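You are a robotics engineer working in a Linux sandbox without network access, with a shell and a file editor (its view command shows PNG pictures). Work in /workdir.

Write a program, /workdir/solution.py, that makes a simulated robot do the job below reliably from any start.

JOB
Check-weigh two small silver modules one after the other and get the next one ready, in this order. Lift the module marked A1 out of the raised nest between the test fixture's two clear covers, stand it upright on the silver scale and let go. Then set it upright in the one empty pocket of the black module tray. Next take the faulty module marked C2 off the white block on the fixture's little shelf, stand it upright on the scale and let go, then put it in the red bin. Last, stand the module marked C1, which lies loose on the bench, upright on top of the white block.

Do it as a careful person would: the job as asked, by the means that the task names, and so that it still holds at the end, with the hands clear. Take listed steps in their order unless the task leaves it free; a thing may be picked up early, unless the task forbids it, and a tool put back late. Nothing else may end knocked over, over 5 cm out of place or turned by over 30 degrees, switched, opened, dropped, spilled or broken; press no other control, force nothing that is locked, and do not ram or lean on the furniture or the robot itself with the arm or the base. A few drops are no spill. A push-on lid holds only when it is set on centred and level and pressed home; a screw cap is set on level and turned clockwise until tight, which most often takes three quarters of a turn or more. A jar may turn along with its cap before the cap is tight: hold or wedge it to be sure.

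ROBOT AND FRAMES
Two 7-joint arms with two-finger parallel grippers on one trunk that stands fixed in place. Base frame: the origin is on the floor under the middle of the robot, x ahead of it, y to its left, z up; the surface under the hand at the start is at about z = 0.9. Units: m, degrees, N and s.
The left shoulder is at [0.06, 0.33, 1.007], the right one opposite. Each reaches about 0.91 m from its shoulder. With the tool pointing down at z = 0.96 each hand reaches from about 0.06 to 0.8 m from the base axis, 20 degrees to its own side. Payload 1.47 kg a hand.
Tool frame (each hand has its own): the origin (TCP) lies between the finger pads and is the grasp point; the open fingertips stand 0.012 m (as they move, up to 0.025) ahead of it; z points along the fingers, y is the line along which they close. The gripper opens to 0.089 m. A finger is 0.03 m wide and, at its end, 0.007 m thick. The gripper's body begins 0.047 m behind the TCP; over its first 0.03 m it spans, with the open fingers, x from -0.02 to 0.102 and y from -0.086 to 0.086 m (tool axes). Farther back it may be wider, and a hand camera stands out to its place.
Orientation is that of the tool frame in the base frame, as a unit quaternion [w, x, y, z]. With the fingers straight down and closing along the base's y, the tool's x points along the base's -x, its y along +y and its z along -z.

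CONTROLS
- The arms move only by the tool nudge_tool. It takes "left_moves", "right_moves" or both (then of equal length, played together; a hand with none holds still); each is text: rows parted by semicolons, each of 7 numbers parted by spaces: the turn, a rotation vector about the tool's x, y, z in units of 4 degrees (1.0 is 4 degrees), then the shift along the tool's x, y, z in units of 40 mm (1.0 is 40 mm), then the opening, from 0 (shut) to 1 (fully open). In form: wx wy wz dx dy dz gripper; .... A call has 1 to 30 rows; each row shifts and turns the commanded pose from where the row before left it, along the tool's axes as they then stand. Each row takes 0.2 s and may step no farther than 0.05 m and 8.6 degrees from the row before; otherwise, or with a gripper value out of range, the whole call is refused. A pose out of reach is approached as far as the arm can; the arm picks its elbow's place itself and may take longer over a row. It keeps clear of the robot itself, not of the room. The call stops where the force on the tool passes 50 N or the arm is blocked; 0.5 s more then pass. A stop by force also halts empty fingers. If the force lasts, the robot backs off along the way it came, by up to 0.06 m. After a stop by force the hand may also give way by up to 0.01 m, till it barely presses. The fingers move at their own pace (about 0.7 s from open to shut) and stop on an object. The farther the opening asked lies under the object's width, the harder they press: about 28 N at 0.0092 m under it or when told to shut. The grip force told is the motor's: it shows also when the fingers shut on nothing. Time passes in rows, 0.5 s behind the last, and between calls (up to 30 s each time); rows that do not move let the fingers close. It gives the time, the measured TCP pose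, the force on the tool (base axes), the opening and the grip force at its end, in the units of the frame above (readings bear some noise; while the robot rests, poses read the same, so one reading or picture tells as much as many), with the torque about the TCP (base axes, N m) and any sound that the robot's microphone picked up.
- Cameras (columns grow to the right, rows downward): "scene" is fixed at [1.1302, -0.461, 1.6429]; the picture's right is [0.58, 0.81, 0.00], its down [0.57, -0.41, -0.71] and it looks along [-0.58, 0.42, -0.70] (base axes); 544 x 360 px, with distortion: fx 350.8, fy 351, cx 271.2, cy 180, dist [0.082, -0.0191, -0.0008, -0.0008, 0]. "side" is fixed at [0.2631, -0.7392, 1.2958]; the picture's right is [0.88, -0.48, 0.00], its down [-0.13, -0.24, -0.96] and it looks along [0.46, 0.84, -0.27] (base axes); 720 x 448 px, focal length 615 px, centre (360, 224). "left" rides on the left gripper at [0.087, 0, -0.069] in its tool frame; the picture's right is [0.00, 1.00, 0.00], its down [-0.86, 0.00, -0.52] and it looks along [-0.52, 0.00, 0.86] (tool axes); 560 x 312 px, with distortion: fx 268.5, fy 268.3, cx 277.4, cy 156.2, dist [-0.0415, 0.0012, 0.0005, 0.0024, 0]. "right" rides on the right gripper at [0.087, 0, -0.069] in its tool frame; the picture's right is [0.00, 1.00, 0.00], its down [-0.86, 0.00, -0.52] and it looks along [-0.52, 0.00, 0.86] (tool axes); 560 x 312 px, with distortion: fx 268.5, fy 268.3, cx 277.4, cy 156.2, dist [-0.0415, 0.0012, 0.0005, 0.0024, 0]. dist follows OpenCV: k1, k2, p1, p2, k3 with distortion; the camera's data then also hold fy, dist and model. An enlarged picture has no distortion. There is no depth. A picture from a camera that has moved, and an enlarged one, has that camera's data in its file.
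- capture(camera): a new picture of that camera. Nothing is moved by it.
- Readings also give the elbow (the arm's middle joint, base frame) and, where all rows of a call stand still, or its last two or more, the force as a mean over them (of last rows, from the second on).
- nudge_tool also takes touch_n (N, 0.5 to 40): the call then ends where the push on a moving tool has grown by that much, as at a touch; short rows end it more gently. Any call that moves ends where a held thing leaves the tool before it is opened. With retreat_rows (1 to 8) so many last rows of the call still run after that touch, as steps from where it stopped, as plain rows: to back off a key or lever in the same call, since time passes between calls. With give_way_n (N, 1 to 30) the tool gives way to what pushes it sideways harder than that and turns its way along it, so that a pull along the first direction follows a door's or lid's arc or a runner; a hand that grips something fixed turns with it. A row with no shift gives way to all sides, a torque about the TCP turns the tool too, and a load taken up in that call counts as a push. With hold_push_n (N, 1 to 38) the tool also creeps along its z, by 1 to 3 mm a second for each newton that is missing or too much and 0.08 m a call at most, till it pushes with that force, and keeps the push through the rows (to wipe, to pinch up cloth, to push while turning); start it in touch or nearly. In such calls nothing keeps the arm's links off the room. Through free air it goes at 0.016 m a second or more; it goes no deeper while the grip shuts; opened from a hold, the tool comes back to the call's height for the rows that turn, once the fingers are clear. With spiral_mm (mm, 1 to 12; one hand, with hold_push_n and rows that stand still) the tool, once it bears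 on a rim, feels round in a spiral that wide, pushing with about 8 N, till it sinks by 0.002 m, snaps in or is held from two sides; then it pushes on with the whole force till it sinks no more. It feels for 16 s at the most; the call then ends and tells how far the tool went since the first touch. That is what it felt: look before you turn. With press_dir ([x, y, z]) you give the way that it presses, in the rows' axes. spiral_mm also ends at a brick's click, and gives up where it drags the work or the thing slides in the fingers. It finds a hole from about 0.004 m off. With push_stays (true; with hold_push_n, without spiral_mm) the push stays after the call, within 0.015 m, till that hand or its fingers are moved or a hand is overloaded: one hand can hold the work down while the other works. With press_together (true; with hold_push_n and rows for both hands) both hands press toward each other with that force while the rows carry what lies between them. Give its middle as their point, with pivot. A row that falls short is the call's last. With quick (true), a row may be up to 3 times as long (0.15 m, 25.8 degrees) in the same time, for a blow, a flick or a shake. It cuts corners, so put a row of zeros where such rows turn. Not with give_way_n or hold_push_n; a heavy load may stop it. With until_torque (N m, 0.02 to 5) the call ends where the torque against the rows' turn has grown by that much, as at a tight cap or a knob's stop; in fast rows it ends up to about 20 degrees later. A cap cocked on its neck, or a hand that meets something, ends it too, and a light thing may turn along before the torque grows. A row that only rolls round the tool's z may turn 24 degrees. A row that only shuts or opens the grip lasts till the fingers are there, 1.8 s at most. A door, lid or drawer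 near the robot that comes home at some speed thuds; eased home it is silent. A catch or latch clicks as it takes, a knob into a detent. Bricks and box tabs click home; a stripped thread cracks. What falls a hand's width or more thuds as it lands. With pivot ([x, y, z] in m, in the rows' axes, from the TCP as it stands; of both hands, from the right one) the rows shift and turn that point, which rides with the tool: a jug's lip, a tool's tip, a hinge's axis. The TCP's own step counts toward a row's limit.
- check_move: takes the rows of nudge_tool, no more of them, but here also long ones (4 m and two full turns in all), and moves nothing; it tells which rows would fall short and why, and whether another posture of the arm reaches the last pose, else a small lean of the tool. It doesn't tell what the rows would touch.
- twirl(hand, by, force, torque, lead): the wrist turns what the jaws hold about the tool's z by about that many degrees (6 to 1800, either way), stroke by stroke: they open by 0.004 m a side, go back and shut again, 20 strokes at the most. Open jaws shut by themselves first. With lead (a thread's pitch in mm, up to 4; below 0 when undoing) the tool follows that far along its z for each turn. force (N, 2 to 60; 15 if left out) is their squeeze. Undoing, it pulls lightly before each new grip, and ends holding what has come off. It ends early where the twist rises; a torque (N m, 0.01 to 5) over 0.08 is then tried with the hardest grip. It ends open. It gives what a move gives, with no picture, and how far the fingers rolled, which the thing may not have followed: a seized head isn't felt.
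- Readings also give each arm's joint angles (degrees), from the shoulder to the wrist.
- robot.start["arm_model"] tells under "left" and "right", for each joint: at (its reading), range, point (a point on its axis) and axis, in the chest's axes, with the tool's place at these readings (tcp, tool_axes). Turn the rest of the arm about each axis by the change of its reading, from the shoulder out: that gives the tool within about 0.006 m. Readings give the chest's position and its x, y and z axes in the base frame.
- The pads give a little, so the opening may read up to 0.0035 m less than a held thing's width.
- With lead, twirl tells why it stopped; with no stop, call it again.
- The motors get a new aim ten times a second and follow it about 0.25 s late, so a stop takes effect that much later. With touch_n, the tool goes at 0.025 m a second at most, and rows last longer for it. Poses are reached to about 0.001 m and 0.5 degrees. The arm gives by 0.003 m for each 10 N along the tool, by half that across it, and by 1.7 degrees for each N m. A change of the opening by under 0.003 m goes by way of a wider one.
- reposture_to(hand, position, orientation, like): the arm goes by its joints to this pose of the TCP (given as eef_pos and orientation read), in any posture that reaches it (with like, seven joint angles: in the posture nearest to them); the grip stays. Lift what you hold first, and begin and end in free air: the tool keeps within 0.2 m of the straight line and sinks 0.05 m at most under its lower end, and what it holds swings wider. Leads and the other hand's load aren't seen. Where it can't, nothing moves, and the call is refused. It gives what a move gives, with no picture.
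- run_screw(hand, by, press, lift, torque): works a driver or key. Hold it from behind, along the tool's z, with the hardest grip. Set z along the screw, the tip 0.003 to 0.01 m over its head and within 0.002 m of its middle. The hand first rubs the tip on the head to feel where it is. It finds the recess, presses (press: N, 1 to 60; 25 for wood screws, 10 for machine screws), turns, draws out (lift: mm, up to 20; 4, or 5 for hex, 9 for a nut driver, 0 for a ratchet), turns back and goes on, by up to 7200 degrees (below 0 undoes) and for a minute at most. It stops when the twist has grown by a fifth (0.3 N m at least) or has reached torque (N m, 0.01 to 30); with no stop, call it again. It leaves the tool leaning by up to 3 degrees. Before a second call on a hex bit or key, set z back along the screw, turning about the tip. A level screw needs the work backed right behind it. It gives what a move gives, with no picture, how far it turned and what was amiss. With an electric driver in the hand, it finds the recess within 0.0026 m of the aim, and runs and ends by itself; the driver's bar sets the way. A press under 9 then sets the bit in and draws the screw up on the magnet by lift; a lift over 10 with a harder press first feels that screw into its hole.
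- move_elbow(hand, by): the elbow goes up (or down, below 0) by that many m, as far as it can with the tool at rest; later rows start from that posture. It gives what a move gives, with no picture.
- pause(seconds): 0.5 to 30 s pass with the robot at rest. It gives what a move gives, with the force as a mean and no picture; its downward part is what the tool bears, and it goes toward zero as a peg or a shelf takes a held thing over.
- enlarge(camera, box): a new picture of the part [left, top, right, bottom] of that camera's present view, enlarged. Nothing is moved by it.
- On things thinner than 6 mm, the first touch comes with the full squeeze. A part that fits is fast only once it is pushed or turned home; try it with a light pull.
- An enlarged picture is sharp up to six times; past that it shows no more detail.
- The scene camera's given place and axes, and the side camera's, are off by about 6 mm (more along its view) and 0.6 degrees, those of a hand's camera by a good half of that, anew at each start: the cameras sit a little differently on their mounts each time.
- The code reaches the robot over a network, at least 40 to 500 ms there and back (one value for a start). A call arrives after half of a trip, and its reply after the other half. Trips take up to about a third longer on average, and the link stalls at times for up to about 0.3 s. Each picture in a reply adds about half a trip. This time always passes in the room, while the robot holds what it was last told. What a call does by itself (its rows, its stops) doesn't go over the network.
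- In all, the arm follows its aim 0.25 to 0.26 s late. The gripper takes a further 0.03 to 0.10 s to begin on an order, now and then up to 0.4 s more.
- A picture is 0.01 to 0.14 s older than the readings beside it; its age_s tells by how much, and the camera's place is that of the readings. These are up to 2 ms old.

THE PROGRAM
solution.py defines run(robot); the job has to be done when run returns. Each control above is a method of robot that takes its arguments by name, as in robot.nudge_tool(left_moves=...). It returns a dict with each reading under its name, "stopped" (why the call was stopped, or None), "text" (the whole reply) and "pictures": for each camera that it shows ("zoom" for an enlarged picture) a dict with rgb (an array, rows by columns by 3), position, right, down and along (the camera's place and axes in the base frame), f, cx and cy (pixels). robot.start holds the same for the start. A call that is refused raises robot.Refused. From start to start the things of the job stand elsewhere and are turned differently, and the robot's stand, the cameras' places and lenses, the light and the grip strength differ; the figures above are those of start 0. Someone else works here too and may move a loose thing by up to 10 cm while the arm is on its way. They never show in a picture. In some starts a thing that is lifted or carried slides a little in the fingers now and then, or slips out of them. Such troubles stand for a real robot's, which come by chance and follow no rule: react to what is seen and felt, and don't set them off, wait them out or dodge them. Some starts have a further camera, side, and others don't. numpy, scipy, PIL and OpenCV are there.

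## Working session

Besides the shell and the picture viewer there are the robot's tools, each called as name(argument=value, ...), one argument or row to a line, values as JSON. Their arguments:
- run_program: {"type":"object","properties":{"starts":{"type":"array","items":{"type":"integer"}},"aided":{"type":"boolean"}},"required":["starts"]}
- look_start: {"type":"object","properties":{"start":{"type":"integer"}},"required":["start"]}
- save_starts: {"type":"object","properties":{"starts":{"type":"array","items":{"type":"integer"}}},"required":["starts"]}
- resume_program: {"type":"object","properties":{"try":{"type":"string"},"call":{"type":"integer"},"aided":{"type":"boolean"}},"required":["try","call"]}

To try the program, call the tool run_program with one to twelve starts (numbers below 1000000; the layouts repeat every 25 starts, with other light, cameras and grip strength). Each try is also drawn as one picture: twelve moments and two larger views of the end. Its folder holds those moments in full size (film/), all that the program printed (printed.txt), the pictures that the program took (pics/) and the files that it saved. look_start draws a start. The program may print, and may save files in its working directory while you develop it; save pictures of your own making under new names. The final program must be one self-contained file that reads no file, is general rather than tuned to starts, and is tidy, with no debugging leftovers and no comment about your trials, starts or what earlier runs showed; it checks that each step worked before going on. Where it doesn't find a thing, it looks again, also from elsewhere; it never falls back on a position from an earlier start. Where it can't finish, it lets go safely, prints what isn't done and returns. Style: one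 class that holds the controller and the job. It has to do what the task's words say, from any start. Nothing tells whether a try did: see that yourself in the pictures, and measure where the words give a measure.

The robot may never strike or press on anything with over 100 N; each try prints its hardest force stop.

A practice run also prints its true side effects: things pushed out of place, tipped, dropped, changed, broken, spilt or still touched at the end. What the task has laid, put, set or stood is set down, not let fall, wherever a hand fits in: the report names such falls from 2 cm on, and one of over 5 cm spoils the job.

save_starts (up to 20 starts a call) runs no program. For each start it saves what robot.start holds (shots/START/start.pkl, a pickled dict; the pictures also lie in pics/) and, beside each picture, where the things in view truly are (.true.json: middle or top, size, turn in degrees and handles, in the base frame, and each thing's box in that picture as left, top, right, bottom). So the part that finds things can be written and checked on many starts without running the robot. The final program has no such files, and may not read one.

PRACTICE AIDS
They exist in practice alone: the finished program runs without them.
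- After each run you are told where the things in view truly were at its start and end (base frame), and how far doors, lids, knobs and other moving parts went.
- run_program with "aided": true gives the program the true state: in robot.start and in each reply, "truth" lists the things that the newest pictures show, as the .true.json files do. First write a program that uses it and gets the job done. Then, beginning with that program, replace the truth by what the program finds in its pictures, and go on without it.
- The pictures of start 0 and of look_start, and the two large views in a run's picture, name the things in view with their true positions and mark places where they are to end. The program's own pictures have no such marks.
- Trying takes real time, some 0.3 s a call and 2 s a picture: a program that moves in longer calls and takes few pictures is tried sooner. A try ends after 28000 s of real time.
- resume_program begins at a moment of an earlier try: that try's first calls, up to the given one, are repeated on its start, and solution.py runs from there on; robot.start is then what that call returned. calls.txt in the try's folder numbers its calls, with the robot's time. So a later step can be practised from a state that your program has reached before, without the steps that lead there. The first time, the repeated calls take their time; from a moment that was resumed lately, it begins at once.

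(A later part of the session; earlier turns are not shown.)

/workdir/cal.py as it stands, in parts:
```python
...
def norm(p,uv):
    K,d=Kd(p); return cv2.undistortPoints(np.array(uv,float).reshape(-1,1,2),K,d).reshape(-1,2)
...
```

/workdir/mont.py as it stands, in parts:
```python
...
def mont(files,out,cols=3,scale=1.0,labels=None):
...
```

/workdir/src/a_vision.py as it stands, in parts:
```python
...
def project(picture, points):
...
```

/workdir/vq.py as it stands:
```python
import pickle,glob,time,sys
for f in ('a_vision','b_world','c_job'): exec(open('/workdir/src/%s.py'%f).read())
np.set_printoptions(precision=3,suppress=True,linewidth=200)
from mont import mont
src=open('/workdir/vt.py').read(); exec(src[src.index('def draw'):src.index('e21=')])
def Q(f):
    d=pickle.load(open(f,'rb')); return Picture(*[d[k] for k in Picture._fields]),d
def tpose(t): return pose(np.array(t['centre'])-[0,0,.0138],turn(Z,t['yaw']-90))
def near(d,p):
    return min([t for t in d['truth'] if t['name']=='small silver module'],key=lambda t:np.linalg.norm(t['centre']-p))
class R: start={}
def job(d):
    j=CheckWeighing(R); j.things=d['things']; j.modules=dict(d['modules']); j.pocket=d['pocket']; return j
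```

```bash
cd /workdir && sed -n 300,340p src/c_job.py; cat src/d_log.py src/f_slip.py; cat lg.sh; ls runs/015*; cat t7.py t4.py ds.py
```

```text
                upright = self.upright_fit(name, views, spot + disc(0.021, 0.003), 0.002)
                if upright.score > SURE_UPRIGHT:
                    loose = fit(MODULE, views, upright.pose[None], 0.001, FREE)
                    return loose.pose if lean(loose.pose) > 6 and loose.score > 1.1 * upright.score else upright.pose
        return self.fallen_fit(name, views, spot) if len(views) > 1 else None

    def fallen_fit(self, name, views, spot):
        """Place every way of lying by the first view, then try each at every depth in all views."""
        rotations = every_rotation()
        lying = pose(-rotations @ MIDDLE, rotations)
        lying[:, 2, 3] -= placed(lying, HULL)[..., 2].min(1)
        ground = np.minimum(height_at(self.heights(), spot + disc(0.04, 0.004)), BENCH + 0.08)
        low, high = max(BENCH, ground.min() - 0.045), ground.max()
        seeds = []
        for level in np.linspace(low, high, 1 + int((high - low) / 0.03)):
            poses = np.array([shifted(lying, (*spot[:2], level) + offset) for offset in disc(0.027, 0.0045)])
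            values = scores(MODULE, views[:1], poses.reshape(-1, 4, 4), 0.003).reshape(len(poses), -1)
            poses = poses[np.argsort(-values, axis=0)[:2], np.arange(len(lying))].reshape(-1, 4, 4)
            rays = middle_of(poses) - views[0].eye
            seeds += [shifted(poses, (other - level) * rays / rays[:, 2:])
                      for other in np.arange(low, high + 0.007, 0.006) if abs(other - level) < 0.035]
        seeds = np.concatenate(seeds)
        ways = np.digitize(lean(seeds), [50, 140])
        found = max((agreed_fit(MODULE, views, fit(MODULE, views, seeds[ways == way], 0.003, FREE, 60).pose)
                     for way in np.unique(ways)), key=lambda result: result.score)
        if found.score > SURE and self.apart_from_others(name, middle_of(found.pose), 3):
            return found.pose
        return None

    # ------------------------------------------------------------ planning a transfer

    def free_spots(self, name):
        """The nearest patches of bare bench with room for a regrasp."""
        side = self.things["fixture"][1, 3]
        points = grid(np.arange(0.44, 0.61, 0.02), np.arange(side - 0.14, side + 0.6, 0.02), [BENCH])
        points = points[height_at(widened(self.heights([name]), 0.06), points) < BENCH + MM]
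        bare = scores(FREE_SPOT, self.wide_views(self.first_survey), pose(points), 0.002)
        order = np.argsort(np.linalg.norm(points - self.modules[name][:3, 3], axis=1) - 2 * bare)
        spots = []
        for point in points[order]:
            if len(spots) < 3 and all(np.linalg.norm(point - spot) > 0.07 for spot in spots):


# ================= development wrapper (not part of the final program)
import pickle, time, traceback, builtins, sys
np.set_printoptions(precision=3, suppress=True, linewidth=200)
_LOG = open('log.txt', 'w')
def log(*a):
    builtins.print(*a, file=_LOG); _LOG.flush()
def print(*a):
    builtins.print(*a); log('PRINT', *a)
_fit = fit
_NAMES = {id(t.model): n for n, t in THINGS.items()}; _NAMES[id(MODULE)] = 'module'
def fit(model, views, seeds, tolerance, freedom, count=12):
    t = time.time(); f = _fit(model, views, seeds, tolerance, freedom, count)
    fr = sys._getframe(1); who = fr.f_code.co_name + '<' + fr.f_back.f_code.co_name
    if fr.f_code.co_name not in ('agreed_fit', '<genexpr>'): log('  fit', who, _NAMES.get(id(model), 'finger'), '%.3f' % f.score, f.pose[:3, 3].round(4), 'yaw %.0f lean %.0f' % (heading(f.pose), lean(f.pose)), 'v%d n%d %.1fs' % (len(views), len(seeds), time.time() - t))
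    return f
_agreed = agreed_fit
def agreed_fit(model, views, frame):
    f = _agreed(model, views, frame); log('  fit fallen %.3f' % f.score, f.pose[:3, 3].round(4), 'yaw %.0f lean %.0f' % (heading(f.pose), lean(f.pose)), 'v%d' % len(views)); return f
class Dev(CheckWeighing):
    n = 0; was = {}
    def note(s, o):
        tr = o.get('truth')
        if not tr: return
        s.truth = tr
        for t in tr:
            if t['name'] in ('red reject bin','bench scale','black module tray','white setting block','small white cube','white spacer','small flanged bush') and 'centre' in t and 'size' in t:
                c = np.array(t['centre']); k = t['name']
                if k in s.was and np.linalg.norm(c - s.was[k]) > 0.003: log('TRUE MOVED', k, s.was[k], '->', c, t.get('yaw'))
                s.was[k] = c
    def true_near(s, p):
        ms = [t for t in getattr(s, 'truth', []) if t['name'] == 'small silver module']
        if not ms: return ''
        t = min(ms, key=lambda t: np.linalg.norm(np.array(t['centre']) - p))
        return 'true %s yaw %.0f tilt %.0f err %s' % (t['centre'], t['yaw'] - 90, t['tilt'], ((p - np.array(t['centre'])) * 1000).round(1))
    def keep(s, o, hand, key):
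        s.note(o); p = s.read_picture(hand, o['pictures'][key]); s.n += 1
        fr = sys._getframe(2); tag = fr.f_code.co_name + '_' + fr.f_back.f_code.co_name
        pickle.dump(dict(p._asdict(), truth=o.get('truth'), hand=hand, things=s.things, modules=s.modules, pocket=s.pocket), open('q%03d_%s_%s.pkl' % (s.n, key[0], tag), 'wb'))
        log('  pic', s.n, key, tag)
        return p
    def capture(s, hand): return s.keep(s.robot.capture(camera=hand), hand, hand)
    def enlarge(s, hand, picture, point):
        size = np.array(picture.rgb.shape[1::-1])
        half = size / 2 * min(1, 0.2 * picture.lens[0] / np.linalg.norm(point - picture.camera[:3, 3]) / size[1])
        middle = np.clip(project(picture, point), half, size - half)
        box = [int(value) for value in (*(middle - half), *(middle + half))]
        return s.keep(s.robot.enlarge(camera=hand, box=box), hand, 'zoom')
    def move(s, hand, poses, step=0.04, touch=None):
        r = super().move(hand, poses, step, touch); st = s.reply['stopped']
        if not r or 'sound' in s.reply['text'] or 'thud' in s.reply['text']:
            log('  MOVE' if not (st and 'as much as was asked' in st) else '  touch', sys._getframe(1).f_code.co_name, hand, 'err', ((s.tool(hand)[:3, 3] - poses[-1][:3, 3]) * 1000).round(1), 'at', s.tool(hand)[:3, 3], '' if st and 'as much as was asked' in st else (st, np.round(s.reply[hand + '_joint angles']).astype(int), [l for l in s.reply['text'].split('\n') if 'sound' in l or 'thud' in l]), 'F', s.reply[hand + '_contact_force'], 't', s.reply['clock'])
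        return r
    def cen(s, m): return placed(m, [(0, 0, .0138)])[0]
    def locate(s, name):
        super().locate(name); m = s.modules[name]
        log('LOCATED', name, s.cen(m), 'yaw %.0f lean %.0f' % (heading(m), lean(m)), s.true_near(s.cen(m)), 't', s.reply['clock'])
    def plan(s, name, place):
        t = time.time(); p = super().plan(name, place); m = s.modules[name]
        log('PLAN', name, place, p.hand, 'final' if p.final else 'ASIDE', 'w', p.width[0], 'tool', tool_angles((m @ p.grip)[:3, :3]).round(), '->', tool_angles((p.goal @ p.grip)[:3, :3]).round(), 'goal', p.goal[:3, 3], 'lean %.0f' % lean(p.goal), 'tips', (placed(p.grip, [(-.015, 0, .0248), (.015, 0, .0248)]) * 1000).round(1).tolist(), '%.1fs' % (time.time() - t))
        return p
    def pick(s, name, plan):
        r = super().pick(name, plan); log('PICK', r, 'op', s.reply[plan.hand + '_opening'], s.true_near(s.cen(s.modules[name])), np.round(s.reply[plan.hand + '_joint angles']).astype(int)); return r
    def grip_seen(s, picture, grip):
        g = super().grip_seen(picture, grip); a, b = picture.tool @ np.linalg.inv(grip), picture.tool @ np.linalg.inv(g)
        log('INHAND shift', ((s.cen(b) - s.cen(a)) * 1000).round(1), 'turn %.0f' % turn_between(a, b), 'lean %.0f' % lean(b), s.true_near(s.cen(b))); return g
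    def run(s):
        try: super().run()
        except Exception: log(traceback.format_exc()); builtins.print(traceback.format_exc()[-600:])
        log('END t', s.reply['clock'], 'pictures', s.n)
def run(robot):
    Dev(robot).run()
class Slip(Dev):
    """lets the module go on purpose in the middle of real carries"""
    def run(s):
        s.rng = np.random.default_rng(int(abs(s.reply['left_eef_pos'][0] * 1e4) + s.robot.start['left_eef_pos'][2] * 1e4) + SEED); s.slipped = set()
        super().run()
    def deliver(s, name, place):
        if (name, place) in s.__dict__.setdefault('did', set()): return
        s.did.add((name, place)); super().deliver(name, place)
    def transfer(s, name, place):
        s.now = (name, place); super().transfer(name, place)
    def move(s, hand, poses, step=0.04, touch=None):
        if sys._getframe(1).f_code.co_name == 'carry' and s.now not in s.slipped and s.now in WHERE:
            s.slipped.add(s.now)
            rows = rows_along(s.tool(hand), poses, s.opening[hand], step, 8)
            lo, hi = WHERE[s.now]; k = int(s.rng.integers(lo, hi + 1)); rows = rows[:k + 3][-30:] if k + 3 <= 30 else rows[:30]
            k = min(k, len(rows) - 1); op = ' %.4f' % ((s.reply[hand + '_opening'] + 0.012) / FULL_OPENING)
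            rows = rows[:k] + [r.rsplit(' ', 1)[0] + op for r in rows[k:]]
            s.reply = s.robot.nudge_tool(**{hand + '_moves': '; '.join(rows)})
            log('DROPPED', s.now, k, 'at', s.tool(hand)[:3, 3], 't', s.reply['clock'])
            s.reply['stopped'] = 'left the tool'
            return False
        return super().move(hand, poses, step, touch)
SEED = 0
WHERE = {('A1', 'scale'): (3, 5), ('C2', 'scale'): (2, 4)}
STEPS = STEPS[:3]
def run(robot):
    Slip(robot).run()
#!/bin/bash
# usage: lg.sh pattern dirs...
p=$1; shift
for d in "$@"; do echo "== $d"; grep -E "$p" $d/log.txt | sed 's/yaw -\?0 lean 0//; s/  */ /g' | cut -c1-${W:-210}; done
runs/015_start18:
calls.txt
film
film.png
log.txt
pics
printed.txt
q001_r_look_survey.pkl
q002_r_look_survey.pkl
q003_l_look_survey.pkl
q004_l_look_survey.pkl
q005_r_look_find.pkl
q006_r_look_inspect.pkl
q007_z_inspect_locate.pkl
q008_r_look_inspect.pkl
q009_z_inspect_locate.pkl
q010_l_look_find.pkl
q011_l_look_find.pkl
q012_r_look_likely_spots.pkl
q013_r_look_inspect.pkl
q014_z_inspect_locate.pkl
q015_r_look_inspect.pkl
q016_z_inspect_locate.pkl
q017_r_follow_pick.pkl
q018_r_follow_pick.pkl
q019_r_look_find.pkl
q020_r_look_likely_spots.pkl
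q021_r_survey_again_likely_spots.pkl
q022_r_survey_again_likely_spots.pkl
q023_l_survey_again_likely_spots.pkl
q024_l_survey_again_likely_spots.pkl
q025_r_look_inspect.pkl
q026_z_inspect_locate.pkl
q027_r_look_inspect.pkl
q028_z_inspect_locate.pkl
q029_r_look_inspect.pkl
q030_z_inspect_locate.pkl
q031_r_look_inspect.pkl
q032_z_inspect_locate.pkl
q033_r_follow_pick.pkl
q034_r_follow_pick.pkl
q035_r_transfer_transfer.pkl
q036_r_look_find.pkl
q037_r_look_likely_spots.pkl
q038_r_look_inspect.pkl
q039_z_inspect_locate.pkl
q040_r_look_inspect.pkl
q041_z_inspect_locate.pkl
q042_r_follow_pick.pkl
q043_r_follow_pick.pkl
q044_r_transfer_transfer.pkl
q045_r_look_find.pkl
q046_r_look_likely_spots.pkl
q047_r_look_inspect.pkl
q048_z_inspect_locate.pkl
q049_r_look_inspect.pkl
q050_z_inspect_locate.pkl
q051_l_look_find.pkl
q052_l_look_likely_spots.pkl
q053_l_look_inspect.pkl
q054_z_inspect_locate.pkl
q055_l_look_inspect.pkl
q056_z_inspect_locate.pkl
q057_l_follow_pick.pkl
q058_l_follow_pick.pkl
q059_l_look_find.pkl
q060_l_look_likely_spots.pkl
q061_l_look_inspect.pkl
q062_z_inspect_locate.pkl
q063_l_look_inspect.pkl
q064_z_inspect_locate.pkl
q065_l_follow_pick.pkl
q066_l_follow_pick.pkl
q067_l_transfer_transfer.pkl
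q068_l_look_find.pkl
q069_l_look_likely_spots.pkl
q070_l_look_inspect.pkl
q071_z_inspect_locate.pkl
q072_l_look_inspect.pkl
q073_z_inspect_locate.pkl
q074_l_look_find.pkl
q075_l_look_likely_spots.pkl
q076_l_look_inspect.pkl
q077_z_inspect_locate.pkl
q078_l_look_inspect.pkl
q079_z_inspect_locate.pkl
q080_r_follow_pick.pkl
q081_r_follow_pick.pkl
q082_r_look_find.pkl
q083_r_look_likely_spots.pkl
q084_r_survey_again_likely_spots.pkl
q085_r_survey_again_likely_spots.pkl
q086_l_survey_again_likely_spots.pkl
q087_l_survey_again_likely_spots.pkl
q088_l_look_inspect.pkl
q089_z_inspect_locate.pkl
q090_l_look_inspect.pkl
q091_z_inspect_locate.pkl
q092_l_look_inspect.pkl
q093_z_inspect_locate.pkl
q094_l_look_inspect.pkl
q095_z_inspect_locate.pkl
q096_r_look_inspect.pkl
q097_z_inspect_locate.pkl
q098_r_look_inspect.pkl
q099_z_inspect_locate.pkl
q100_r_look_inspect.pkl
q101_z_inspect_locate.pkl
q102_r_look_inspect.pkl
q103_z_inspect_locate.pkl
q104_l_look_inspect.pkl
q105_z_inspect_locate.pkl
q106_l_look_inspect.pkl
q107_z_inspect_locate.pkl
q108_l_look_inspect.pkl
q109_z_inspect_locate.pkl
q110_l_look_inspect.pkl
q111_z_inspect_locate.pkl
q112_l_look_inspect.pkl
q113_z_inspect_locate.pkl
q114_l_look_inspect.pkl
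q115_z_inspect_locate.pkl
q116_l_look_inspect.pkl
q117_z_inspect_locate.pkl
q118_l_look_inspect.pkl
q119_z_inspect_locate.pkl
q120_r_look_inspect.pkl
q121_z_inspect_locate.pkl
q122_r_look_inspect.pkl
q123_z_inspect_locate.pkl
q124_r_look_inspect.pkl
q125_z_inspect_locate.pkl
q126_r_look_inspect.pkl
q127_z_inspect_locate.pkl
q128_r_look_inspect.pkl
q129_z_inspect_locate.pkl
q130_r_look_inspect.pkl
q131_z_inspect_locate.pkl
q132_r_look_inspect.pkl
q133_z_inspect_locate.pkl
q134_r_look_inspect.pkl
q135_z_inspect_locate.pkl
q136_r_look_inspect.pkl
q137_z_inspect_locate.pkl
q138_r_look_inspect.pkl
q139_z_inspect_locate.pkl
q140_r_look_inspect.pkl
q141_z_inspect_locate.pkl
q142_r_look_inspect.pkl
q143_z_inspect_locate.pkl
q144_l_look_inspect.pkl
q145_z_inspect_locate.pkl
q146_l_look_inspect.pkl
q147_z_inspect_locate.pkl
q148_l_look_inspect.pkl
q149_z_inspect_locate.pkl
q150_l_look_inspect.pkl
q151_z_inspect_locate.pkl
q152_l_look_inspect.pkl
q153_z_inspect_locate.pkl
q154_l_look_inspect.pkl
q155_z_inspect_locate.pkl
q156_l_look_inspect.pkl
q157_z_inspect_locate.pkl
q158_l_look_inspect.pkl
q159_z_inspect_locate.pkl
q160_r_look_survey.pkl
q161_r_look_survey.pkl
q162_l_look_survey.pkl
q163_l_look_survey.pkl
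q164_l_look_inspect.pkl
q165_z_inspect_locate.pkl
q166_l_look_inspect.pkl
q167_z_inspect_locate.pkl
q168_l_look_inspect.pkl
q169_z_inspect_locate.pkl
q170_l_look_inspect.pkl
q171_z_inspect_locate.pkl
q172_l_look_inspect.pkl
q173_z_inspect_locate.pkl
q174_l_look_inspect.pkl
q175_z_inspect_locate.pkl
q176_l_look_inspect.pkl
q177_z_inspect_locate.pkl
q178_l_look_inspect.pkl
q179_z_inspect_locate.pkl
q180_l_look_inspect.pkl
q181_z_inspect_locate.pkl
q182_l_look_inspect.pkl
q183_z_inspect_locate.pkl
q184_l_look_inspect.pkl
q185_z_inspect_locate.pkl
q186_l_look_inspect.pkl
q187_z_inspect_locate.pkl
solution.py

runs/015_start19:
calls.txt
film
film.png
log.txt
pics
printed.txt
q001_r_look_survey.pkl
q002_r_look_survey.pkl
q003_l_look_survey.pkl
q004_l_look_survey.pkl
q005_r_look_find.pkl
q006_r_look_inspect.pkl
q007_z_inspect_locate.pkl
q008_r_look_inspect.pkl
q009_z_inspect_locate.pkl
q010_l_look_find.pkl
q011_l_look_find.pkl
q012_r_look_likely_spots.pkl
q013_r_look_inspect.pkl
q014_z_inspect_locate.pkl
q015_r_look_inspect.pkl
q016_z_inspect_locate.pkl
q017_r_look_inspect.pkl
q018_z_inspect_locate.pkl
q019_r_look_inspect.pkl
q020_z_inspect_locate.pkl
< truncated lines 369-385 >
...kely_spots.pkl
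q038_r_look_inspect.pkl
q039_z_inspect_locate.pkl
q040_r_look_inspect.pkl
q041_z_inspect_locate.pkl
q042_l_look_find.pkl
q043_l_look_likely_spots.pkl
q044_l_look_inspect.pkl
q045_z_inspect_locate.pkl
q046_l_look_inspect.pkl
q047_z_inspect_locate.pkl
q048_l_follow_pick.pkl
q049_l_follow_pick.pkl
q050_l_transfer_transfer.pkl
q051_l_look_find.pkl
q052_l_look_likely_spots.pkl
q053_l_look_inspect.pkl
q054_z_inspect_locate.pkl
q055_l_look_inspect.pkl
q056_z_inspect_locate.pkl
q057_l_look_find.pkl
q058_r_look_likely_spots.pkl
q059_r_look_inspect.pkl
q060_z_inspect_locate.pkl
q061_r_look_inspect.pkl
q062_z_inspect_locate.pkl
q063_r_follow_pick.pkl
q064_r_follow_pick.pkl
q065_r_look_find.pkl
q066_r_look_likely_spots.pkl
q067_r_look_inspect.pkl
q068_z_inspect_locate.pkl
q069_r_look_inspect.pkl
q070_z_inspect_locate.pkl
q071_r_follow_pick.pkl
q072_r_follow_pick.pkl
q073_r_transfer_transfer.pkl
q074_r_look_find.pkl
q075_r_look_likely_spots.pkl
q076_r_look_inspect.pkl
q077_z_inspect_locate.pkl
q078_r_look_inspect.pkl
q079_z_inspect_locate.pkl
solution.py

runs/015_start20:
calls.txt
film
film.png
log.txt
pics
printed.txt
q001_r_look_survey.pkl
q002_r_look_survey.pkl
q003_l_look_survey.pkl
q004_l_look_survey.pkl
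q005_r_look_find.pkl
q006_r_look_inspect.pkl
q007_z_inspect_locate.pkl
q008_r_look_inspect.pkl
q009_z_inspect_locate.pkl
q010_l_look_find.pkl
q011_l_look_find.pkl
q012_r_look_likely_spots.pkl
q013_r_look_inspect.pkl
q014_z_inspect_locate.pkl
q015_r_look_inspect.pkl
q016_z_inspect_locate.pkl
q017_r_look_inspect.pkl
q018_z_inspect_locate.pkl
q019_r_look_inspect.pkl
q020_z_inspect_locate.pkl
q021_r_follow_pick.pkl
q022_r_follow_pick.pkl
q023_r_look_find.pkl
q024_r_look_likely_spots.pkl
q025_r_survey_again_likely_spots.pkl
q026_r_survey_again_likely_spots.pkl
q027_l_survey_again_likely_spots.pkl
q028_l_survey_again_likely_spots.pkl
q029_r_look_inspect.pkl
q030_z_inspect_locate.pkl
q031_r_look_inspect.pkl
q032_z_inspect_locate.pkl
q033_r_look_inspect.pkl
q034_z_inspect_locate.pkl
q035_r_look_inspect.pkl
q036_z_inspect_locate.pkl
q037_r_follow_pick.pkl
q038_r_follow_pick.pkl
q039_r_transfer_transfer.pkl
solution.py

runs/015_start22:
calls.txt
film
film.png
log.txt
pics
printed.txt
q001_r_look_survey.pkl
q002_r_look_survey.pkl
q003_l_look_survey.pkl
q004_l_look_survey.pkl
q005_r_look_find.pkl
q006_r_look_inspect.pkl
q007_z_inspect_locate.pkl
q008_r_look_inspect.pkl
q009_z_inspect_locate.pkl
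q010_l_look_find.pkl
q011_l_look_find.pkl
q012_r_look_likely_spots.pkl
q013_r_look_inspect.pkl
q014_z_inspect_locate.pkl
q015_r_look_inspect.pkl
q016_z_inspect_locate.pkl
q017_r_look_inspect.pkl
q018_z_inspect_locate.pkl
q019_r_look_inspect.pkl
q020_z_inspect_locate.pkl
q021_r_follow_pick.pkl
q022_r_follow_pick.pkl
q023_r_look_find.pkl
q024_r_look_likely_spots.pkl
q025_r_look_inspect.pkl
q026_z_inspect_locate.pkl
q027_r_look_inspect.pkl
q028_z_inspect_locate.pkl
q029_r_look_inspect.pkl
q030_z_inspect_locate.pkl
q031_r_look_inspect.pkl
q032_z_inspect_locate.pkl
q033_r_follow_pick.pkl
q034_r_follow_pick.pkl
q035_r_transfer_transfer.pkl
q036_r_look_find.pkl
q037_r_look_likely_spots.pkl
q038_r_look_inspect.pkl
q039_z_inspect_locate.pkl
q040_r_look_inspect.pkl
q041_z_inspect_locate.pkl
q042_l_look_find.pkl
q043_l_look_likely_spots.pkl
q044_l_look_inspect.pkl
q045_z_inspect_locate.pkl
q046_l_look_inspect.pkl
q047_z_inspect_locate.pkl
q048_l_follow_pick.pkl
q049_l_follow_pick.pkl
q050_l_transfer_transfer.pkl
q051_l_look_find.pkl
q052_l_look_likely_spots.pkl
q053_l_look_inspect.pkl
q054_z_inspect_locate.pkl
q055_l_look_inspect.pkl
q056_z_inspect_locate.pkl
q057_l_look_find.pkl
q058_l_look_likely_spots.pkl
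q059_l_look_inspect.pkl
q060_z_inspect_locate.pkl
q061_l_look_inspect.pkl
q062_z_inspect_locate.pkl
q063_r_follow_pick.pkl
q064_r_follow_pick.pkl
q065_r_look_find.pkl
q066_r_look_likely_spots.pkl
q067_r_look_inspect.pkl
q068_z_inspect_locate.pkl
q069_r_look_inspect.pkl
q070_z_inspect_locate.pkl
q071_r_follow_pick.pkl
q072_r_follow_pick.pkl
q073_r_transfer_transfer.pkl
q074_r_look_find.pkl
q075_r_look_likely_spots.pkl
q076_r_look_inspect.pkl
q077_z_inspect_locate.pkl
q078_r_look_inspect.pkl
q079_z_inspect_locate.pkl
solution.py

runs/015_start23:
calls.txt
film
film.png
log.txt
pics
printed.txt
q001_r_look_survey.pkl
q002_r_look_survey.pkl
q003_l_look_survey.pkl
q004_l_look_survey.pkl
q005_r_look_find.pkl
q006_r_look_inspect.pkl
q007_z_inspect_locate.pkl
q008_r_look_inspect.pkl
q009_z_inspect_locate.pkl
q010_l_look_find.pkl
q011_l_look_find.pkl
q012_r_look_likely_spots.pkl
q013_r_look_inspect.pkl
q014_z_inspect_locate.pkl
q015_r_look_inspect.pkl
q016_z_inspect_locate.pkl
q017_r_follow_pick.pkl
q018_r_follow_pick.pkl
q019_r_look_find.pkl
q020_r_look_likely_spots.pkl
q021_r_survey_again_likely_spots.pkl
q022_r_survey_again_likely_spots.pkl
q023_l_survey_again_likely_spots.pkl
q024_l_survey_again_likely_spots.pkl
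q025_r_look_inspect.pkl
q026_z_inspect_locate.pkl
q027_r_look_inspect.pkl
q028_z_inspect_locate.pkl
q029_r_look_inspect.pkl
q030_z_inspect_locate.pkl
q031_r_look_inspect.pkl
q032_z_inspect_locate.pkl
q033_r_follow_pick.pkl
q034_r_follow_pick.pkl
q035_r_transfer_transfer.pkl
q036_r_look_find.pkl
q037_r_look_likely_spots.pkl
q038_r_look_inspect.pkl
q039_z_inspect_locate.pkl
q040_r_look_inspect.pkl
q041_z_inspect_locate.pkl
q042_l_look_find.pkl
q043_l_look_likely_spots.pkl
q044_l_look_inspect.pkl
q045_z_inspect_locate.pkl
q046_l_look_inspect.pkl
q047_z_inspect_locate.pkl
q048_l_follow_pick.pkl
q049_l_follow_pick.pkl
q050_l_transfer_transfer.pkl
q051_l_look_find.pkl
q052_l_look_likely_spots.pkl
q053_l_look_inspect.pkl
q054_z_inspect_locate.pkl
q055_l_look_inspect.pkl
q056_z_inspect_locate.pkl
q057_l_look_find.pkl
q058_l_look_likely_spots.pkl
q059_l_look_inspect.pkl
q060_z_inspect_locate.pkl
q061_l_look_inspect.pkl
q062_z_inspect_locate.pkl
q063_r_follow_pick.pkl
q064_r_follow_pick.pkl
q065_r_look_find.pkl
q066_r_look_likely_spots.pkl
q067_r_survey_again_likely_spots.pkl
q068_r_survey_again_likely_spots.pkl
q069_l_survey_again_likely_spots.pkl
q070_l_survey_again_likely_spots.pkl
q071_l_look_inspect.pkl
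q072_z_inspect_locate.pkl
q073_l_look_inspect.pkl
q074_z_inspect_locate.pkl
q075_l_look_inspect.pkl
q076_z_inspect_locate.pkl
q077_l_look_inspect.pkl
q078_z_inspect_locate.pkl
q079_r_follow_pick.pkl
q080_r_follow_pick.pkl
q081_r_transfer_transfer.pkl
q082_r_look_find.pkl
q083_r_look_likely_spots.pkl
q084_r_survey_again_likely_spots.pkl
q085_r_survey_again_likely_spots.pkl
q086_l_survey_again_likely_spots.pkl
q087_l_survey_again_likely_spots.pkl
q088_r_look_inspect.pkl
q089_z_inspect_locate.pkl
q090_r_look_inspect.pkl
q091_z_inspect_locate.pkl
q092_r_look_inspect.pkl
q093_z_inspect_locate.pkl
q094_r_look_inspect.pkl
q095_z_inspect_locate.pkl
q096_l_follow_pick.pkl
q097_l_follow_pick.pkl
q098_l_transfer_transfer.pkl
q099_l_look_find.pkl
q100_r_look_likely_spots.pkl
q101_r_look_inspect.pkl
q102_z_inspect_locate.pkl
q103_r_look_inspect.pkl
q104_z_inspect_locate.pkl
q105_r_follow_pick.pkl
q106_r_follow_pick.pkl
q107_r_transfer_transfer.pkl
q108_r_look_find.pkl
q109_r_look_likely_spots.pkl
q110_r_look_inspect.pkl
q111_z_inspect_locate.pkl
q112_r_look_inspect.pkl
q113_z_inspect_locate.pkl
solution.py

runs/015_start24:
calls.txt
film
film.png
log.txt
pics
printed.txt
q001_r_look_survey.pkl
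q002_r_look_survey.pkl
q003_l_look_survey.pkl
q004_l_look_survey.pkl
q005_r_look_find.pkl
q006_r_look_inspect.pkl
q007_z_inspect_locate.pkl
q008_r_look_inspect.pkl
q009_z_inspect_locate.pkl
q010_l_look_find.pkl
q011_l_look_find.pkl
q012_r_look_likely_spots.pkl
q013_r_look_inspect.pkl
q014_z_inspect_locate.pkl
q015_r_look_inspect.pkl
q016_z_inspect_locate.pkl
q017_r_follow_pick.pkl
q018_r_follow_pick.pkl
q019_r_look_find.pkl
q020_r_look_likely_spots.pkl
q021_r_look_inspect.pkl
q022_z_inspect_locate.pkl
q023_r_look_inspect.pkl
q024_z_inspect_locate.pkl
q025_r_look_inspect.pkl
q026_z_inspect_locate.pkl
q027_r_look_inspect.pkl
q028_z_inspect_locate.pkl
q029_r_survey_again_likely_spots.pkl
q030_r_survey_again_likely_spots.pkl
q031_l_survey_again_likely_spots.pkl
q032_l_survey_again_likely_spots.pkl
q033_r_look_inspect.pkl
q034_z_inspect_locate.pkl
q035_r_look_inspect.pkl
q036_z_inspect_locate.pkl
q037_r_look_inspect.pkl
q038_z_inspect_locate.pkl
q039_r_look_inspect.pkl
q040_z_inspect_locate.pkl
q041_r_follow_pick.pkl
q042_r_follow_pick.pkl
q043_r_transfer_transfer.pkl
q044_r_look_find.pkl
q045_r_look_likely_spots.pkl
q046_r_look_inspect.pkl
q047_z_inspect_locate.pkl
q048_r_look_inspect.pkl
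q049_z_inspect_locate.pkl
q050_l_look_find.pkl
q051_l_look_likely_spots.pkl
q052_l_look_inspect.pkl
q053_z_inspect_locate.pkl
q054_l_look_inspect.pkl
q055_z_inspect_locate.pkl
q056_l_follow_pick.pkl
q057_l_follow_pick.pkl
q058_l_look_find.pkl
q059_l_look_likely_spots.pkl
q060_r_survey_again_likely_spots.pkl
q061_r_survey_again_likely_spots.pkl
q062_l_survey_again_likely_spots.pkl
q063_l_survey_again_likely_spots.pkl
q064_l_look_inspect.pkl
q065_z_inspect_locate.pkl
q066_l_look_inspect.pkl
q067_z_inspect_locate.pkl
q068_l_look_inspect.pkl
q069_z_inspect_locate.pkl
q070_l_look_inspect.pkl
q071_z_inspect_locate.pkl
q072_l_follow_pick.pkl
q073_l_follow_pick.pkl
q074_l_transfer_transfer.pkl
q075_l_look_find.pkl
q076_l_look_likely_spots.pkl
q077_l_look_inspect.pkl
q078_z_inspect_locate.pkl
q079_l_look_inspect.pkl
q080_z_inspect_locate.pkl
q081_l_follow_pick.pkl
q082_l_follow_pick.pkl
q083_l_transfer_transfer.pkl
q084_l_look_find.pkl
q085_l_look_likely_spots.pkl
q086_l_look_inspect.pkl
q087_z_inspect_locate.pkl
q088_l_look_inspect.pkl
q089_z_inspect_locate.pkl
q090_l_look_find.pkl
q091_l_look_likely_spots.pkl
q092_l_look_inspect.pkl
q093_z_inspect_locate.pkl
q094_l_look_inspect.pkl
q095_z_inspect_locate.pkl
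q096_r_follow_pick.pkl
q097_r_follow_pick.pkl
q098_r_look_find.pkl
q099_r_look_likely_spots.pkl
q100_r_look_inspect.pkl
q101_z_inspect_locate.pkl
q102_r_look_inspect.pkl
q103_z_inspect_locate.pkl
q104_r_look_inspect.pkl
q105_z_inspect_locate.pkl
q106_r_look_inspect.pkl
q107_z_inspect_locate.pkl
q108_r_survey_again_likely_spots.pkl
q109_r_survey_again_likely_spots.pkl
q110_l_survey_again_likely_spots.pkl
q111_l_survey_again_likely_spots.pkl
q112_l_look_inspect.pkl
q113_z_inspect_locate.pkl
q114_l_look_inspect.pkl
q115_z_inspect_locate.pkl
q116_l_look_inspect.pkl
q117_z_inspect_locate.pkl
q118_l_look_inspect.pkl
q119_z_inspect_locate.pkl
q120_r_look_inspect.pkl
q121_z_inspect_locate.pkl
q122_r_look_inspect.pkl
q123_z_inspect_locate.pkl
q124_r_look_inspect.pkl
q125_z_inspect_locate.pkl
q126_r_look_inspect.pkl
q127_z_inspect_locate.pkl
q128_l_look_inspect.pkl
q129_z_inspect_locate.pkl
q130_l_look_inspect.pkl
q131_z_inspect_locate.pkl
q132_l_look_inspect.pkl
q133_z_inspect_locate.pkl
q134_l_look_inspect.pkl
q135_z_inspect_locate.pkl
q136_l_look_inspect.pkl
q137_z_inspect_locate.pkl
q138_l_look_inspect.pkl
q139_z_inspect_locate.pkl
q140_l_look_inspect.pkl
q141_z_inspect_locate.pkl
q142_l_look_inspect.pkl
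q143_z_inspect_locate.pkl
q144_r_look_inspect.pkl
q145_z_inspect_locate.pkl
q146_r_look_inspect.pkl
q147_z_inspect_locate.pkl
q148_r_look_inspect.pkl
q149_z_inspect_locate.pkl
q150_r_look_inspect.pkl
q151_z_inspect_locate.pkl
q152_r_look_inspect.pkl
q153_z_inspect_locate.pkl
q154_r_look_inspect.pkl
q155_z_inspect_locate.pkl
q156_r_look_inspect.pkl
q157_z_inspect_locate.pkl
q158_r_look_inspect.pkl
q159_z_inspect_locate.pkl
q160_r_look_inspect.pkl
q161_z_inspect_locate.pkl
q162_r_look_inspect.pkl
q163_z_inspect_locate.pkl
q164_r_look_inspect.pkl
q165_z_inspect_locate.pkl
q166_r_look_inspect.pkl
q167_z_inspect_locate.pkl
q168_r_look_inspect.pkl
q169_z_inspect_locate.pkl
q170_r_look_inspect.pkl
q171_z_inspect_locate.pkl
q172_r_look_inspect.pkl
q173_z_inspect_locate.pkl
q174_r_look_inspect.pkl
q175_z_inspect_locate.pkl
q176_l_look_inspect.pkl
q177_z_inspect_locate.pkl
q178_l_look_inspect.pkl
q179_z_inspect_locate.pkl
q180_l_look_inspect.pkl
q181_z_inspect_locate.pkl
q182_l_look_inspect.pkl
q183_z_inspect_locate.pkl
q184_r_look_survey.pkl
q185_r_look_survey.pkl
q186_l_look_survey.pkl
q187_l_look_survey.pkl
q188_l_look_inspect.pkl
q189_z_inspect_locate.pkl
q190_l_look_inspect.pkl
q191_z_inspect_locate.pkl
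q192_l_look_inspect.pkl
q193_z_inspect_locate.pkl
q194_l_look_inspect.pkl
q195_z_inspect_locate.pkl
q196_l_look_inspect.pkl
q197_z_inspect_locate.pkl
q198_l_look_inspect.pkl
q199_z_inspect_locate.pkl
q200_l_look_inspect.pkl
q201_z_inspect_locate.pkl
q202_l_look_inspect.pkl
q203_z_inspect_locate.pkl
q204_l_look_inspect.pkl
q205_z_inspect_locate.pkl
q206_l_look_inspect.pkl
q207_z_inspect_locate.pkl
q208_l_look_inspect.pkl
q209_z_inspect_locate.pkl
q210_l_look_inspect.pkl
q211_z_inspect_locate.pkl
solution.py
from ds import *
ims=[]
for r in sys.argv[1:]:
  G=[g for g in groups(r) if g['dist']<0.03 and g['t']['tilt']>40]
  g=G[0]; print(g['n'],g['spot'],g['t'],len(G))
  for P in (g['Ps']+g['Ps'])[:4]:
    c2=project(P,np.array([g['t']['centre']]))[0]*2.5
    im=cv2.resize(cv2.cvtColor(P.rgb,cv2.COLOR_RGB2BGR),None,fx=2.5,fy=2.5,interpolation=cv2.INTER_CUBIC)
    ims.append(cv2.getRectSubPix(im,(400,400),(float(c2[0]),float(c2[1]))))
mont(ims,'v/a.png',4,0.85)
from ds import *
import cProfile,pstats
def setup(run,n,name):
    g=[g for g in groups(run) if g['n']==n][0]; j=job(g['d']); j.modules.pop(name,None)
    M=j.fallen_fit(name,[view(P,g['spot'],0.065) for P in g['Ps']],g['spot']); j.modules[name]=M
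    j.first_survey=[Q(glob.glob(run+'/q%03d_*'%n)[0])[0] for n in (1,2,3,4)]
    j.robot=None; j.can_follow=lambda h,t:True; j.working='right'; return j,M
def show(j,name,place):
    M=j.modules[name]; t=time.time(); p=j.plan(name,place); print('%.1fs'%(time.time()-t),p.hand,p.width,p.final,tool_angles((M@p.grip)[:3,:3]).round(),tool_angles((p.goal@p.grip)[:3,:3]).round(),lean(p.goal).round(),p.goal[:3,3],crowding(widened(j.heights([name]),MAP_CELL),M@p.grip,p.width[1]+APPROACH_GAP),(placed(p.grip,[(-.015,0,.0248),(.015,0,.0248)])*1000).round(1).tolist()); return p
if __name__=='__main__':
    j,M=setup('runs/013_start13',41,'A1'); pr=cProfile.Profile(); pr.enable(); show(j,'A1','scale'); pr.disable(); pstats.Stats(pr).sort_stats('cumtime').print_stats(14)
from t1 import *
import re,os
def groups(run):
    out=[]; 
    for l in open(run+'/log.txt'):
        m=re.match(r'\s+pic (\d+) zoom',l)
        if m: out.append(int(m[1]))
        elif 'upright_fit<inspect' in l: out.insert(len(out)-2,None)
    res=[]; cur=[]
    for n in out+[None]:
        if n is not None: cur.append(n); continue
        if len(cur)>1:
            Ps,ds=zip(*[Q(glob.glob(run+'/q%03d_z*'%k)[0]) for k in cur]); sp=spot_of(Ps[:2])-0.007*Z
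            ms=[t for d in ds[:2] for t in d['truth'] if t['name']=='small silver module']
            t=min(ms,key=lambda t:np.linalg.norm(t['centre']-sp)) if ms else None
            res.append(dict(run=run,n=cur[0],Ps=Ps,spot=sp,d=ds[0],hands=''.join(d['hand'][0] for d in ds),t=t,dist=np.linalg.norm((t['centre']-sp)[:2]) if t else 1))
        cur=[]
    return res
```

```bash
cd /workdir && W=190 ./lg.sh 'LOCATED|PLAN|ASIDE|PICK False|touch|INHAND|DROPPED|fallen|TRUE|PRINT' runs/015_start20
```

```text
== runs/015_start20
LOCATED C1 [ 0.6 -0.226 0.914] yaw 172 lean 0 true [0.598, -0.226, 0.914] yaw -188 tilt 0 err [ 1.7 -0. -0.2] t 93.5
 fit fallen 0.271 [ 0.899 -0.23 0.947] v4
 fit fallen 0.257 [ 0.901 -0.23 0.945] yaw 0 lean 2 v4
 fit fallen 0.133 [ 0.896 -0.23 0.967] yaw -1 lean 166 v4
LOCATED A1 [ 0.899 -0.229 0.961] true [0.898, -0.229, 0.96] yaw 0 tilt 0 err [ 1. -0.4 0.9] t 136.8
PLAN A1 scale right final w 0.025 tool [ 0. 45. -1.] -> [-0. 45. -0.] goal [ 0.544 -0.049 0.918] lean 0 tips [[-5.4, -0.0, 7.3], [15.7, 0.0, 28.6]] 29.8s
DROPPED ('A1', 'scale') 5 at [ 0.766 -0.206 1. ] t 183.9
PRINT The module slipped out of the fingers.
 fit fallen 0.133 [ 0.846 -0.212 0.959] yaw 155 lean 13 v4
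 fit fallen 0.218 [ 0.845 -0.211 0.969] yaw 159 lean 118 v4
 fit fallen 0.103 [ 0.846 -0.21 0.944] yaw -88 lean 156 v4
LOCATED A1 [ 0.856 -0.216 0.962] yaw 159 lean 118 true [0.854, -0.215, 0.962] yaw -21 tilt 118 err [ 2.1 -0.7 0.4] t 248.5
PLAN A1 scale right ASIDE w 0.025 tool [-21. 60. 0.] -> [-0. -2. 0.] goal [ 0.58 -0.309 0.927] lean 180 tips [[4.9, 0.0, 23.1], [-25.1, 0.0, 24.2]] 27.2s
INHAND shift [ 9.7 0.3 -14.9] turn 44 lean 135 true [0.58, -0.308, 0.948] yaw 0 tilt 179 err [ 10.4 0.2 -16.9]
PRINT The module did not touch down where it should; lifting it again.
PRINT Not done: A1 to the scale, A1 to the tray, C2 to the scale. Stopped because the arm could not carry the module to its place.
 touch move right err [-0.6 0.2 29.2] at [ 0.59 -0.311 0.929] F [0.7, 0.3, 0.4] t 316.9
```

```bash
cd /workdir && tail -22 runs/015_start20/log.txt | cut -c1-330; sed -n 288,303p src/c_job.py; tail -12 runs/015_start20/calls.txt | cut -c1-200
```

```text
  fit fallen 0.218 [ 0.845 -0.211  0.969] yaw 159 lean 118 v4
  fit fallen 0.103 [ 0.846 -0.21   0.944] yaw -88 lean 156 v4
LOCATED A1 [ 0.856 -0.216  0.962] yaw 159 lean 118 true [0.854, -0.215, 0.962] yaw -21 tilt 118 err [ 2.1 -0.7  0.4] t 248.5
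PLAN A1 scale right ASIDE w 0.025 tool [-21.  60.   0.] -> [-0. -2.  0.] goal [ 0.58  -0.309  0.927] lean 180 tips [[4.9, 0.0, 23.1], [-25.1, 0.0, 24.2]] 27.2s
  pic 37 right follow_pick
  fit follow<pick module 0.245 [ 0.845 -0.21   0.969] yaw 159 lean 118 v1 n207 0.0s
  pic 38 right follow_pick
  fit follow<pick module 0.238 [ 0.844 -0.21   0.969] yaw 159 lean 118 v1 n63 0.0s
PICK True op 0.0249 true [0.854, -0.215, 0.962] yaw -21 tilt 118 err [1.7 0.2 0.4] [ 42  50 -45  80 -25  12  68]
  pic 39 right transfer_transfer
  fit grip_seen<grip_seen module 0.235 [ 0.581 -0.308  0.941] yaw 180 lean 135 v1 n343 0.1s
  fit grip_seen<grip_seen module 0.086 [ 0.581 -0.308  0.96 ] yaw 179 lean 180 v1 n1 0.0s
INHAND shift [  9.7   0.3 -14.9] turn 44 lean 135 true [0.58, -0.308, 0.948] yaw 0 tilt 179 err [ 10.4   0.2 -16.9]
  MOVE move right err [-5.7 -1.4 16.8] at [ 0.596 -0.311  0.959] (None, array([  5,  65, -22,  19,  19, 133,  -2]), []) F [-0.1, 0.9, -0.3] t 308.0
PRINT The module did not touch down where it should; lifting it again.
  MOVE move right err [-9.  -2.1 -2.2] at [ 0.593 -0.312  0.965] (None, array([  5,  62, -17,  24,  14, 131,  -2]), []) F [0.0, -0.1, -0.5] t 310.4
  MOVE move right err [-10.2  -1.8   5.8] at [ 0.592 -0.312  0.973] (None, array([  4,  60, -11,  25,   9, 131,  -1]), []) F [1.1, 0.7, -0.6] t 311.8
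  MOVE move right err [-11.3  -1.8   5.5] at [ 0.591 -0.312  0.973] (None, array([  4,  60, -11,  26,   9, 131,  -1]), []) F [0.7, 0.3, 0.4] t 313.1
PRINT Not done: A1 to the scale, A1 to the tray, C2 to the scale. Stopped because the arm could not carry the module to its place.
  touch move right err [-0.6  0.2 29.2] at [ 0.59  -0.311  0.929]  F [0.7, 0.3, 0.4] t 316.9
  MOVE move right err [ 229.   108.  -242.1] at [ 0.589 -0.312  0.978] (None, array([  2,  61,  -3,  21,   3, 133,   1]), []) F [-1.2, -0.1, 0.5] t 322.2
END t 326.2 pictures 39
        return fit(MODULE, views, seeds, tolerance, LEVEL, 24)

    def inspect(self, name, spot):
        """The pose of a module near spot, from enlarged pictures; None if there is none."""
        views, hand = [], None
        for offset in ((0, 0, 0), (0, 0.1, 0), (-0.03, -0.15, -0.04), (-0.09, 0.13, -0.03)):
            try:
                hand, picture = self.look(spot, 0.26, offset, hand)
            except RuntimeError:
                continue
            views.append(view(self.enlarge(hand, picture, spot), spot, 0.065))
            if len(views) == 2:
                upright = self.upright_fit(name, views, spot + disc(0.021, 0.003), 0.002)
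                if upright.score > SURE_UPRIGHT:
                    loose = fit(MODULE, views, upright.pose[None], 0.001, FREE)
                    return loose.pose if lean(loose.pose) > 6 and loose.score > 1.1 * upright.score else upright.pose
97 305.6 s nudge_tool
98 306.7 s nudge_tool
99 308.0 s nudge_tool
100 309.1 s nudge_tool
101 310.4 s nudge_tool
102 311.8 s nudge_tool
103 313.1 s nudge_tool
104 316.9 s nudge_tool
105 318.5 s nudge_tool
106 320.4 s nudge_tool
107 322.2 s nudge_tool
108 326.2 s nudge_tool
```

```bash
cd /workdir && cat t1.py | head -40; sed -n '/DROPPED (.C2/,$p' runs/015_start18/log.txt | grep -v 'pic ' | head -24 | cut -c1-150; echo; sed -n '/DROPPED (.C2/,$p' runs/015_start24/log.txt | grep -v 'pic ' | head -20 | cut -c1-150
cat > t13.py <<'E'
from t1 import *
ims=[]
for r,ns,c in (('runs/015_start18',(83,84,85,86,89,91,93,95),(0.617,-0.109,0.916)),('runs/015_start24',(99,101,103,105,107,113,115,117),(0.624,-0.104,0.916))):
  for n in ns:
    P,d=Q(glob.glob(r+'/q%03d_*'%n)[0])
    k=2.0 if P.lens[0]>400 else 4
    k*=1
    c2=project(P,np.array([c]))[0]
    s=0.16*P.lens[0]/np.linalg.norm(np.array(c)-P.camera[:3,3])
    im=cv2.getRectSubPix(cv2.cvtColor(P.rgb,cv2.COLOR_RGB2BGR),(int(s),int(s)),(float(c2[0]),float(c2[1])))
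    im=cv2.resize(im,(300,300),interpolation=cv2.INTER_CUBIC); cv2.putText(im,str(n),(5,20),0,0.6,(0,0,255),2); ims.append(im)
mont(ims,'v/a.png',4,1)
E
python t13.py
```

```text
from vq import *
def spot_of(Ps):
    A=np.zeros((3,3));b=np.zeros(3)
    for P in Ps:
        h,w=P.rgb.shape[:2]; d=P.camera[:3,:3]@np.r_[(np.array([w/2,h/2])-P.lens[2:])/P.lens[:2],1]; d/=np.linalg.norm(d)
        M=np.eye(3)-np.outer(d,d);A+=M;b+=M@P.camera[:3,3]
    return np.linalg.solve(A,b)
if __name__=='__main__':
  ims=[]
  for s,ns in ((6,(7,9,11)),(7,(25,27,29)),(1,(25,27,29))):
    Ps,ds=zip(*[Q(glob.glob('runs/011_start%d/q%03d_z*'%(s,n))[0]) for n in ns])
    sp=spot_of(Ps); t=near(ds[0],sp); c=np.array(t['centre']); print(sp,t['centre'],t['yaw'],t['tilt'],Ps[0].lens,Ps[0].rgb.shape)
    vs=[view(P,c,0.065) for P in Ps]; j=job(ds[0]); j.modules.pop('C1',None)
    rot=every_rotation(); seeds=np.concatenate([pose(c+o-rot@MIDDLE,rot) for o in disc(0.003,0.003)])
    f=fit(MODULE,vs,seeds,0.003,FREE,120); print(f.score,lean(f.pose),[v.pixel for v in vs])
    for P,v in zip(Ps,vs):
        g=fit(MODULE,[v],f.pose[None],0.001,SLIDING[:2])
        print('   ',[scores(MODULE,[v],f.pose[None],tol).round(3) for tol in (.0003,.0006,.0012)],g.score,(g.pose-f.pose)[:3,3]*1000)
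        im=draw(P,MODULE,f.pose,4); c2=project(P,c[None])[0]*4
        ims.append(cv2.getRectSubPix(im,(560,560),(float(c2[0]),float(c2[1]))))
  mont(ims,'v/a.png',3,0.8)
DROPPED ('C2', 'scale') 3 at [ 0.552 -0.07   0.989] t 393.1
PRINT The module slipped out of the fingers.
  fit find<deliver scale 0.426 [ 0.485 -0.049  0.9  ] yaw -0 lean 0 v1 n7227 0.1s
  fit upright_fit<likely_spots module 0.181 [ 0.557 -0.054  0.918] yaw -180 lean 0 v1 n70176 1.2s
  fit upright_fit<inspect module 0.129 [ 0.658 -0.053  0.973] yaw 180 lean 0 v2 n4248 0.4s
  fit fallen 0.145 [ 0.661 -0.051  0.948] yaw -179 lean 6 v4
  fit fallen 0.121 [ 0.63  -0.066  0.954] yaw -84 lean 49 v4
  fit fallen 0.135 [ 0.636 -0.059  0.966] yaw -90 lean 153 v4
  fit upright_fit<inspect module 0.121 [ 0.609 -0.098  0.903] yaw -179 lean 0 v2 n4248 0.4s
  fit fallen 0.106 [ 0.616 -0.108  0.903] yaw 89 lean 28 v4
  fit fallen 0.148 [ 0.619 -0.106  0.919] yaw 107 lean 97 v4
  fit fallen 0.134 [ 0.62  -0.106  0.925] yaw -60 lean 102 v4
  fit upright_fit<inspect module 0.115 [0.606 0.119 0.911] yaw -179 lean 0 v2 n1512 0.3s
  fit fallen 0.309 [0.627 0.117 0.904] yaw -0 lean 0 v4
  fit fallen 0.309 [0.627 0.117 0.904] yaw 0 lean 0 v4
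  fit fallen 0.147 [0.625 0.098 0.92 ] yaw -85 lean 102 v4
  fit upright_fit<inspect module 0.093 [0.428 0.048 0.9  ] yaw 91 lean 0 v2 n4248 0.4s
  fit fallen 0.105 [0.451 0.008 0.907] yaw -92 lean 35 v4
  fit fallen 0.097 [0.394 0.007 0.909] yaw -95 lean 42 v4
  fit fallen 0.084 [0.397 0.011 0.932] yaw 60 lean 131 v4
  fit upright_fit<inspect module 0.151 [ 0.838 -0.222  0.946] yaw -0 lean 0 v2 n4248 0.4s
  fit fallen 0.156 [ 0.836 -0.235  0.941] yaw -90 lean 44 v4
  fit fallen 0.147 [ 0.859 -0.201  0.922] yaw 166 lean 77 v4
  fit fallen 0.134 [ 0.846 -0.227  0.95 ] yaw -4 lean 156 v4

DROPPED ('C2', 'scale') 3 at [ 0.55  -0.069  0.989] t 536.8
PRINT The module slipped out of the fingers.
  fit find<deliver scale 0.455 [ 0.479 -0.05   0.9  ] yaw -0 lean 0 v1 n7227 0.1s
  fit upright_fit<likely_spots module 0.210 [ 0.55  -0.056  0.918] yaw -178 lean 0 v1 n70392 1.4s
  fit upright_fit<inspect module 0.114 [ 0.549 -0.044  0.918] yaw 180 lean 0 v2 n4248 0.4s
  fit fallen 0.108 [ 0.554 -0.049  0.894] yaw 176 lean 19 v4
  fit fallen 0.111 [ 0.59  -0.05   0.911] yaw 118 lean 103 v4
  fit fallen 0.084 [ 0.585 -0.042  0.905] yaw -21 lean 84 v4
  fit upright_fit<inspect module 0.119 [ 0.657 -0.052  0.973] yaw -180 lean 0 v2 n4248 0.4s
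  fit fallen 0.125 [ 0.63  -0.057  0.951] yaw -91 lean 6 v4
  fit fallen 0.123 [ 0.629 -0.065  0.954] yaw -84 lean 49 v4
  fit fallen 0.114 [ 0.656 -0.053  0.969] yaw -179 lean 154 v4
  fit upright_fit<inspect module 0.102 [ 0.616 -0.103  0.903] yaw 0 lean 0 v2 n4248 0.4s
  fit fallen 0.126 [ 0.597 -0.101  0.935] yaw 89 lean 74 v4
  fit fallen 0.124 [ 0.623 -0.102  0.914] yaw 101 lean 95 v4
  fit fallen 0.126 [ 0.637 -0.1    0.975] yaw 91 lean 171 v4
  fit upright_fit<inspect module 0.104 [0.609 0.109 0.911] yaw -5 lean 0 v2 n2208 0.3s
  fit fallen 0.343 [0.618 0.117 0.904] yaw -180 lean 0 v4
  fit fallen 0.342 [0.618 0.117 0.904] yaw 180 lean 1 v4
  fit fallen 0.146 [0.62  0.098 0.918] yaw -43 lean 102 v4
```

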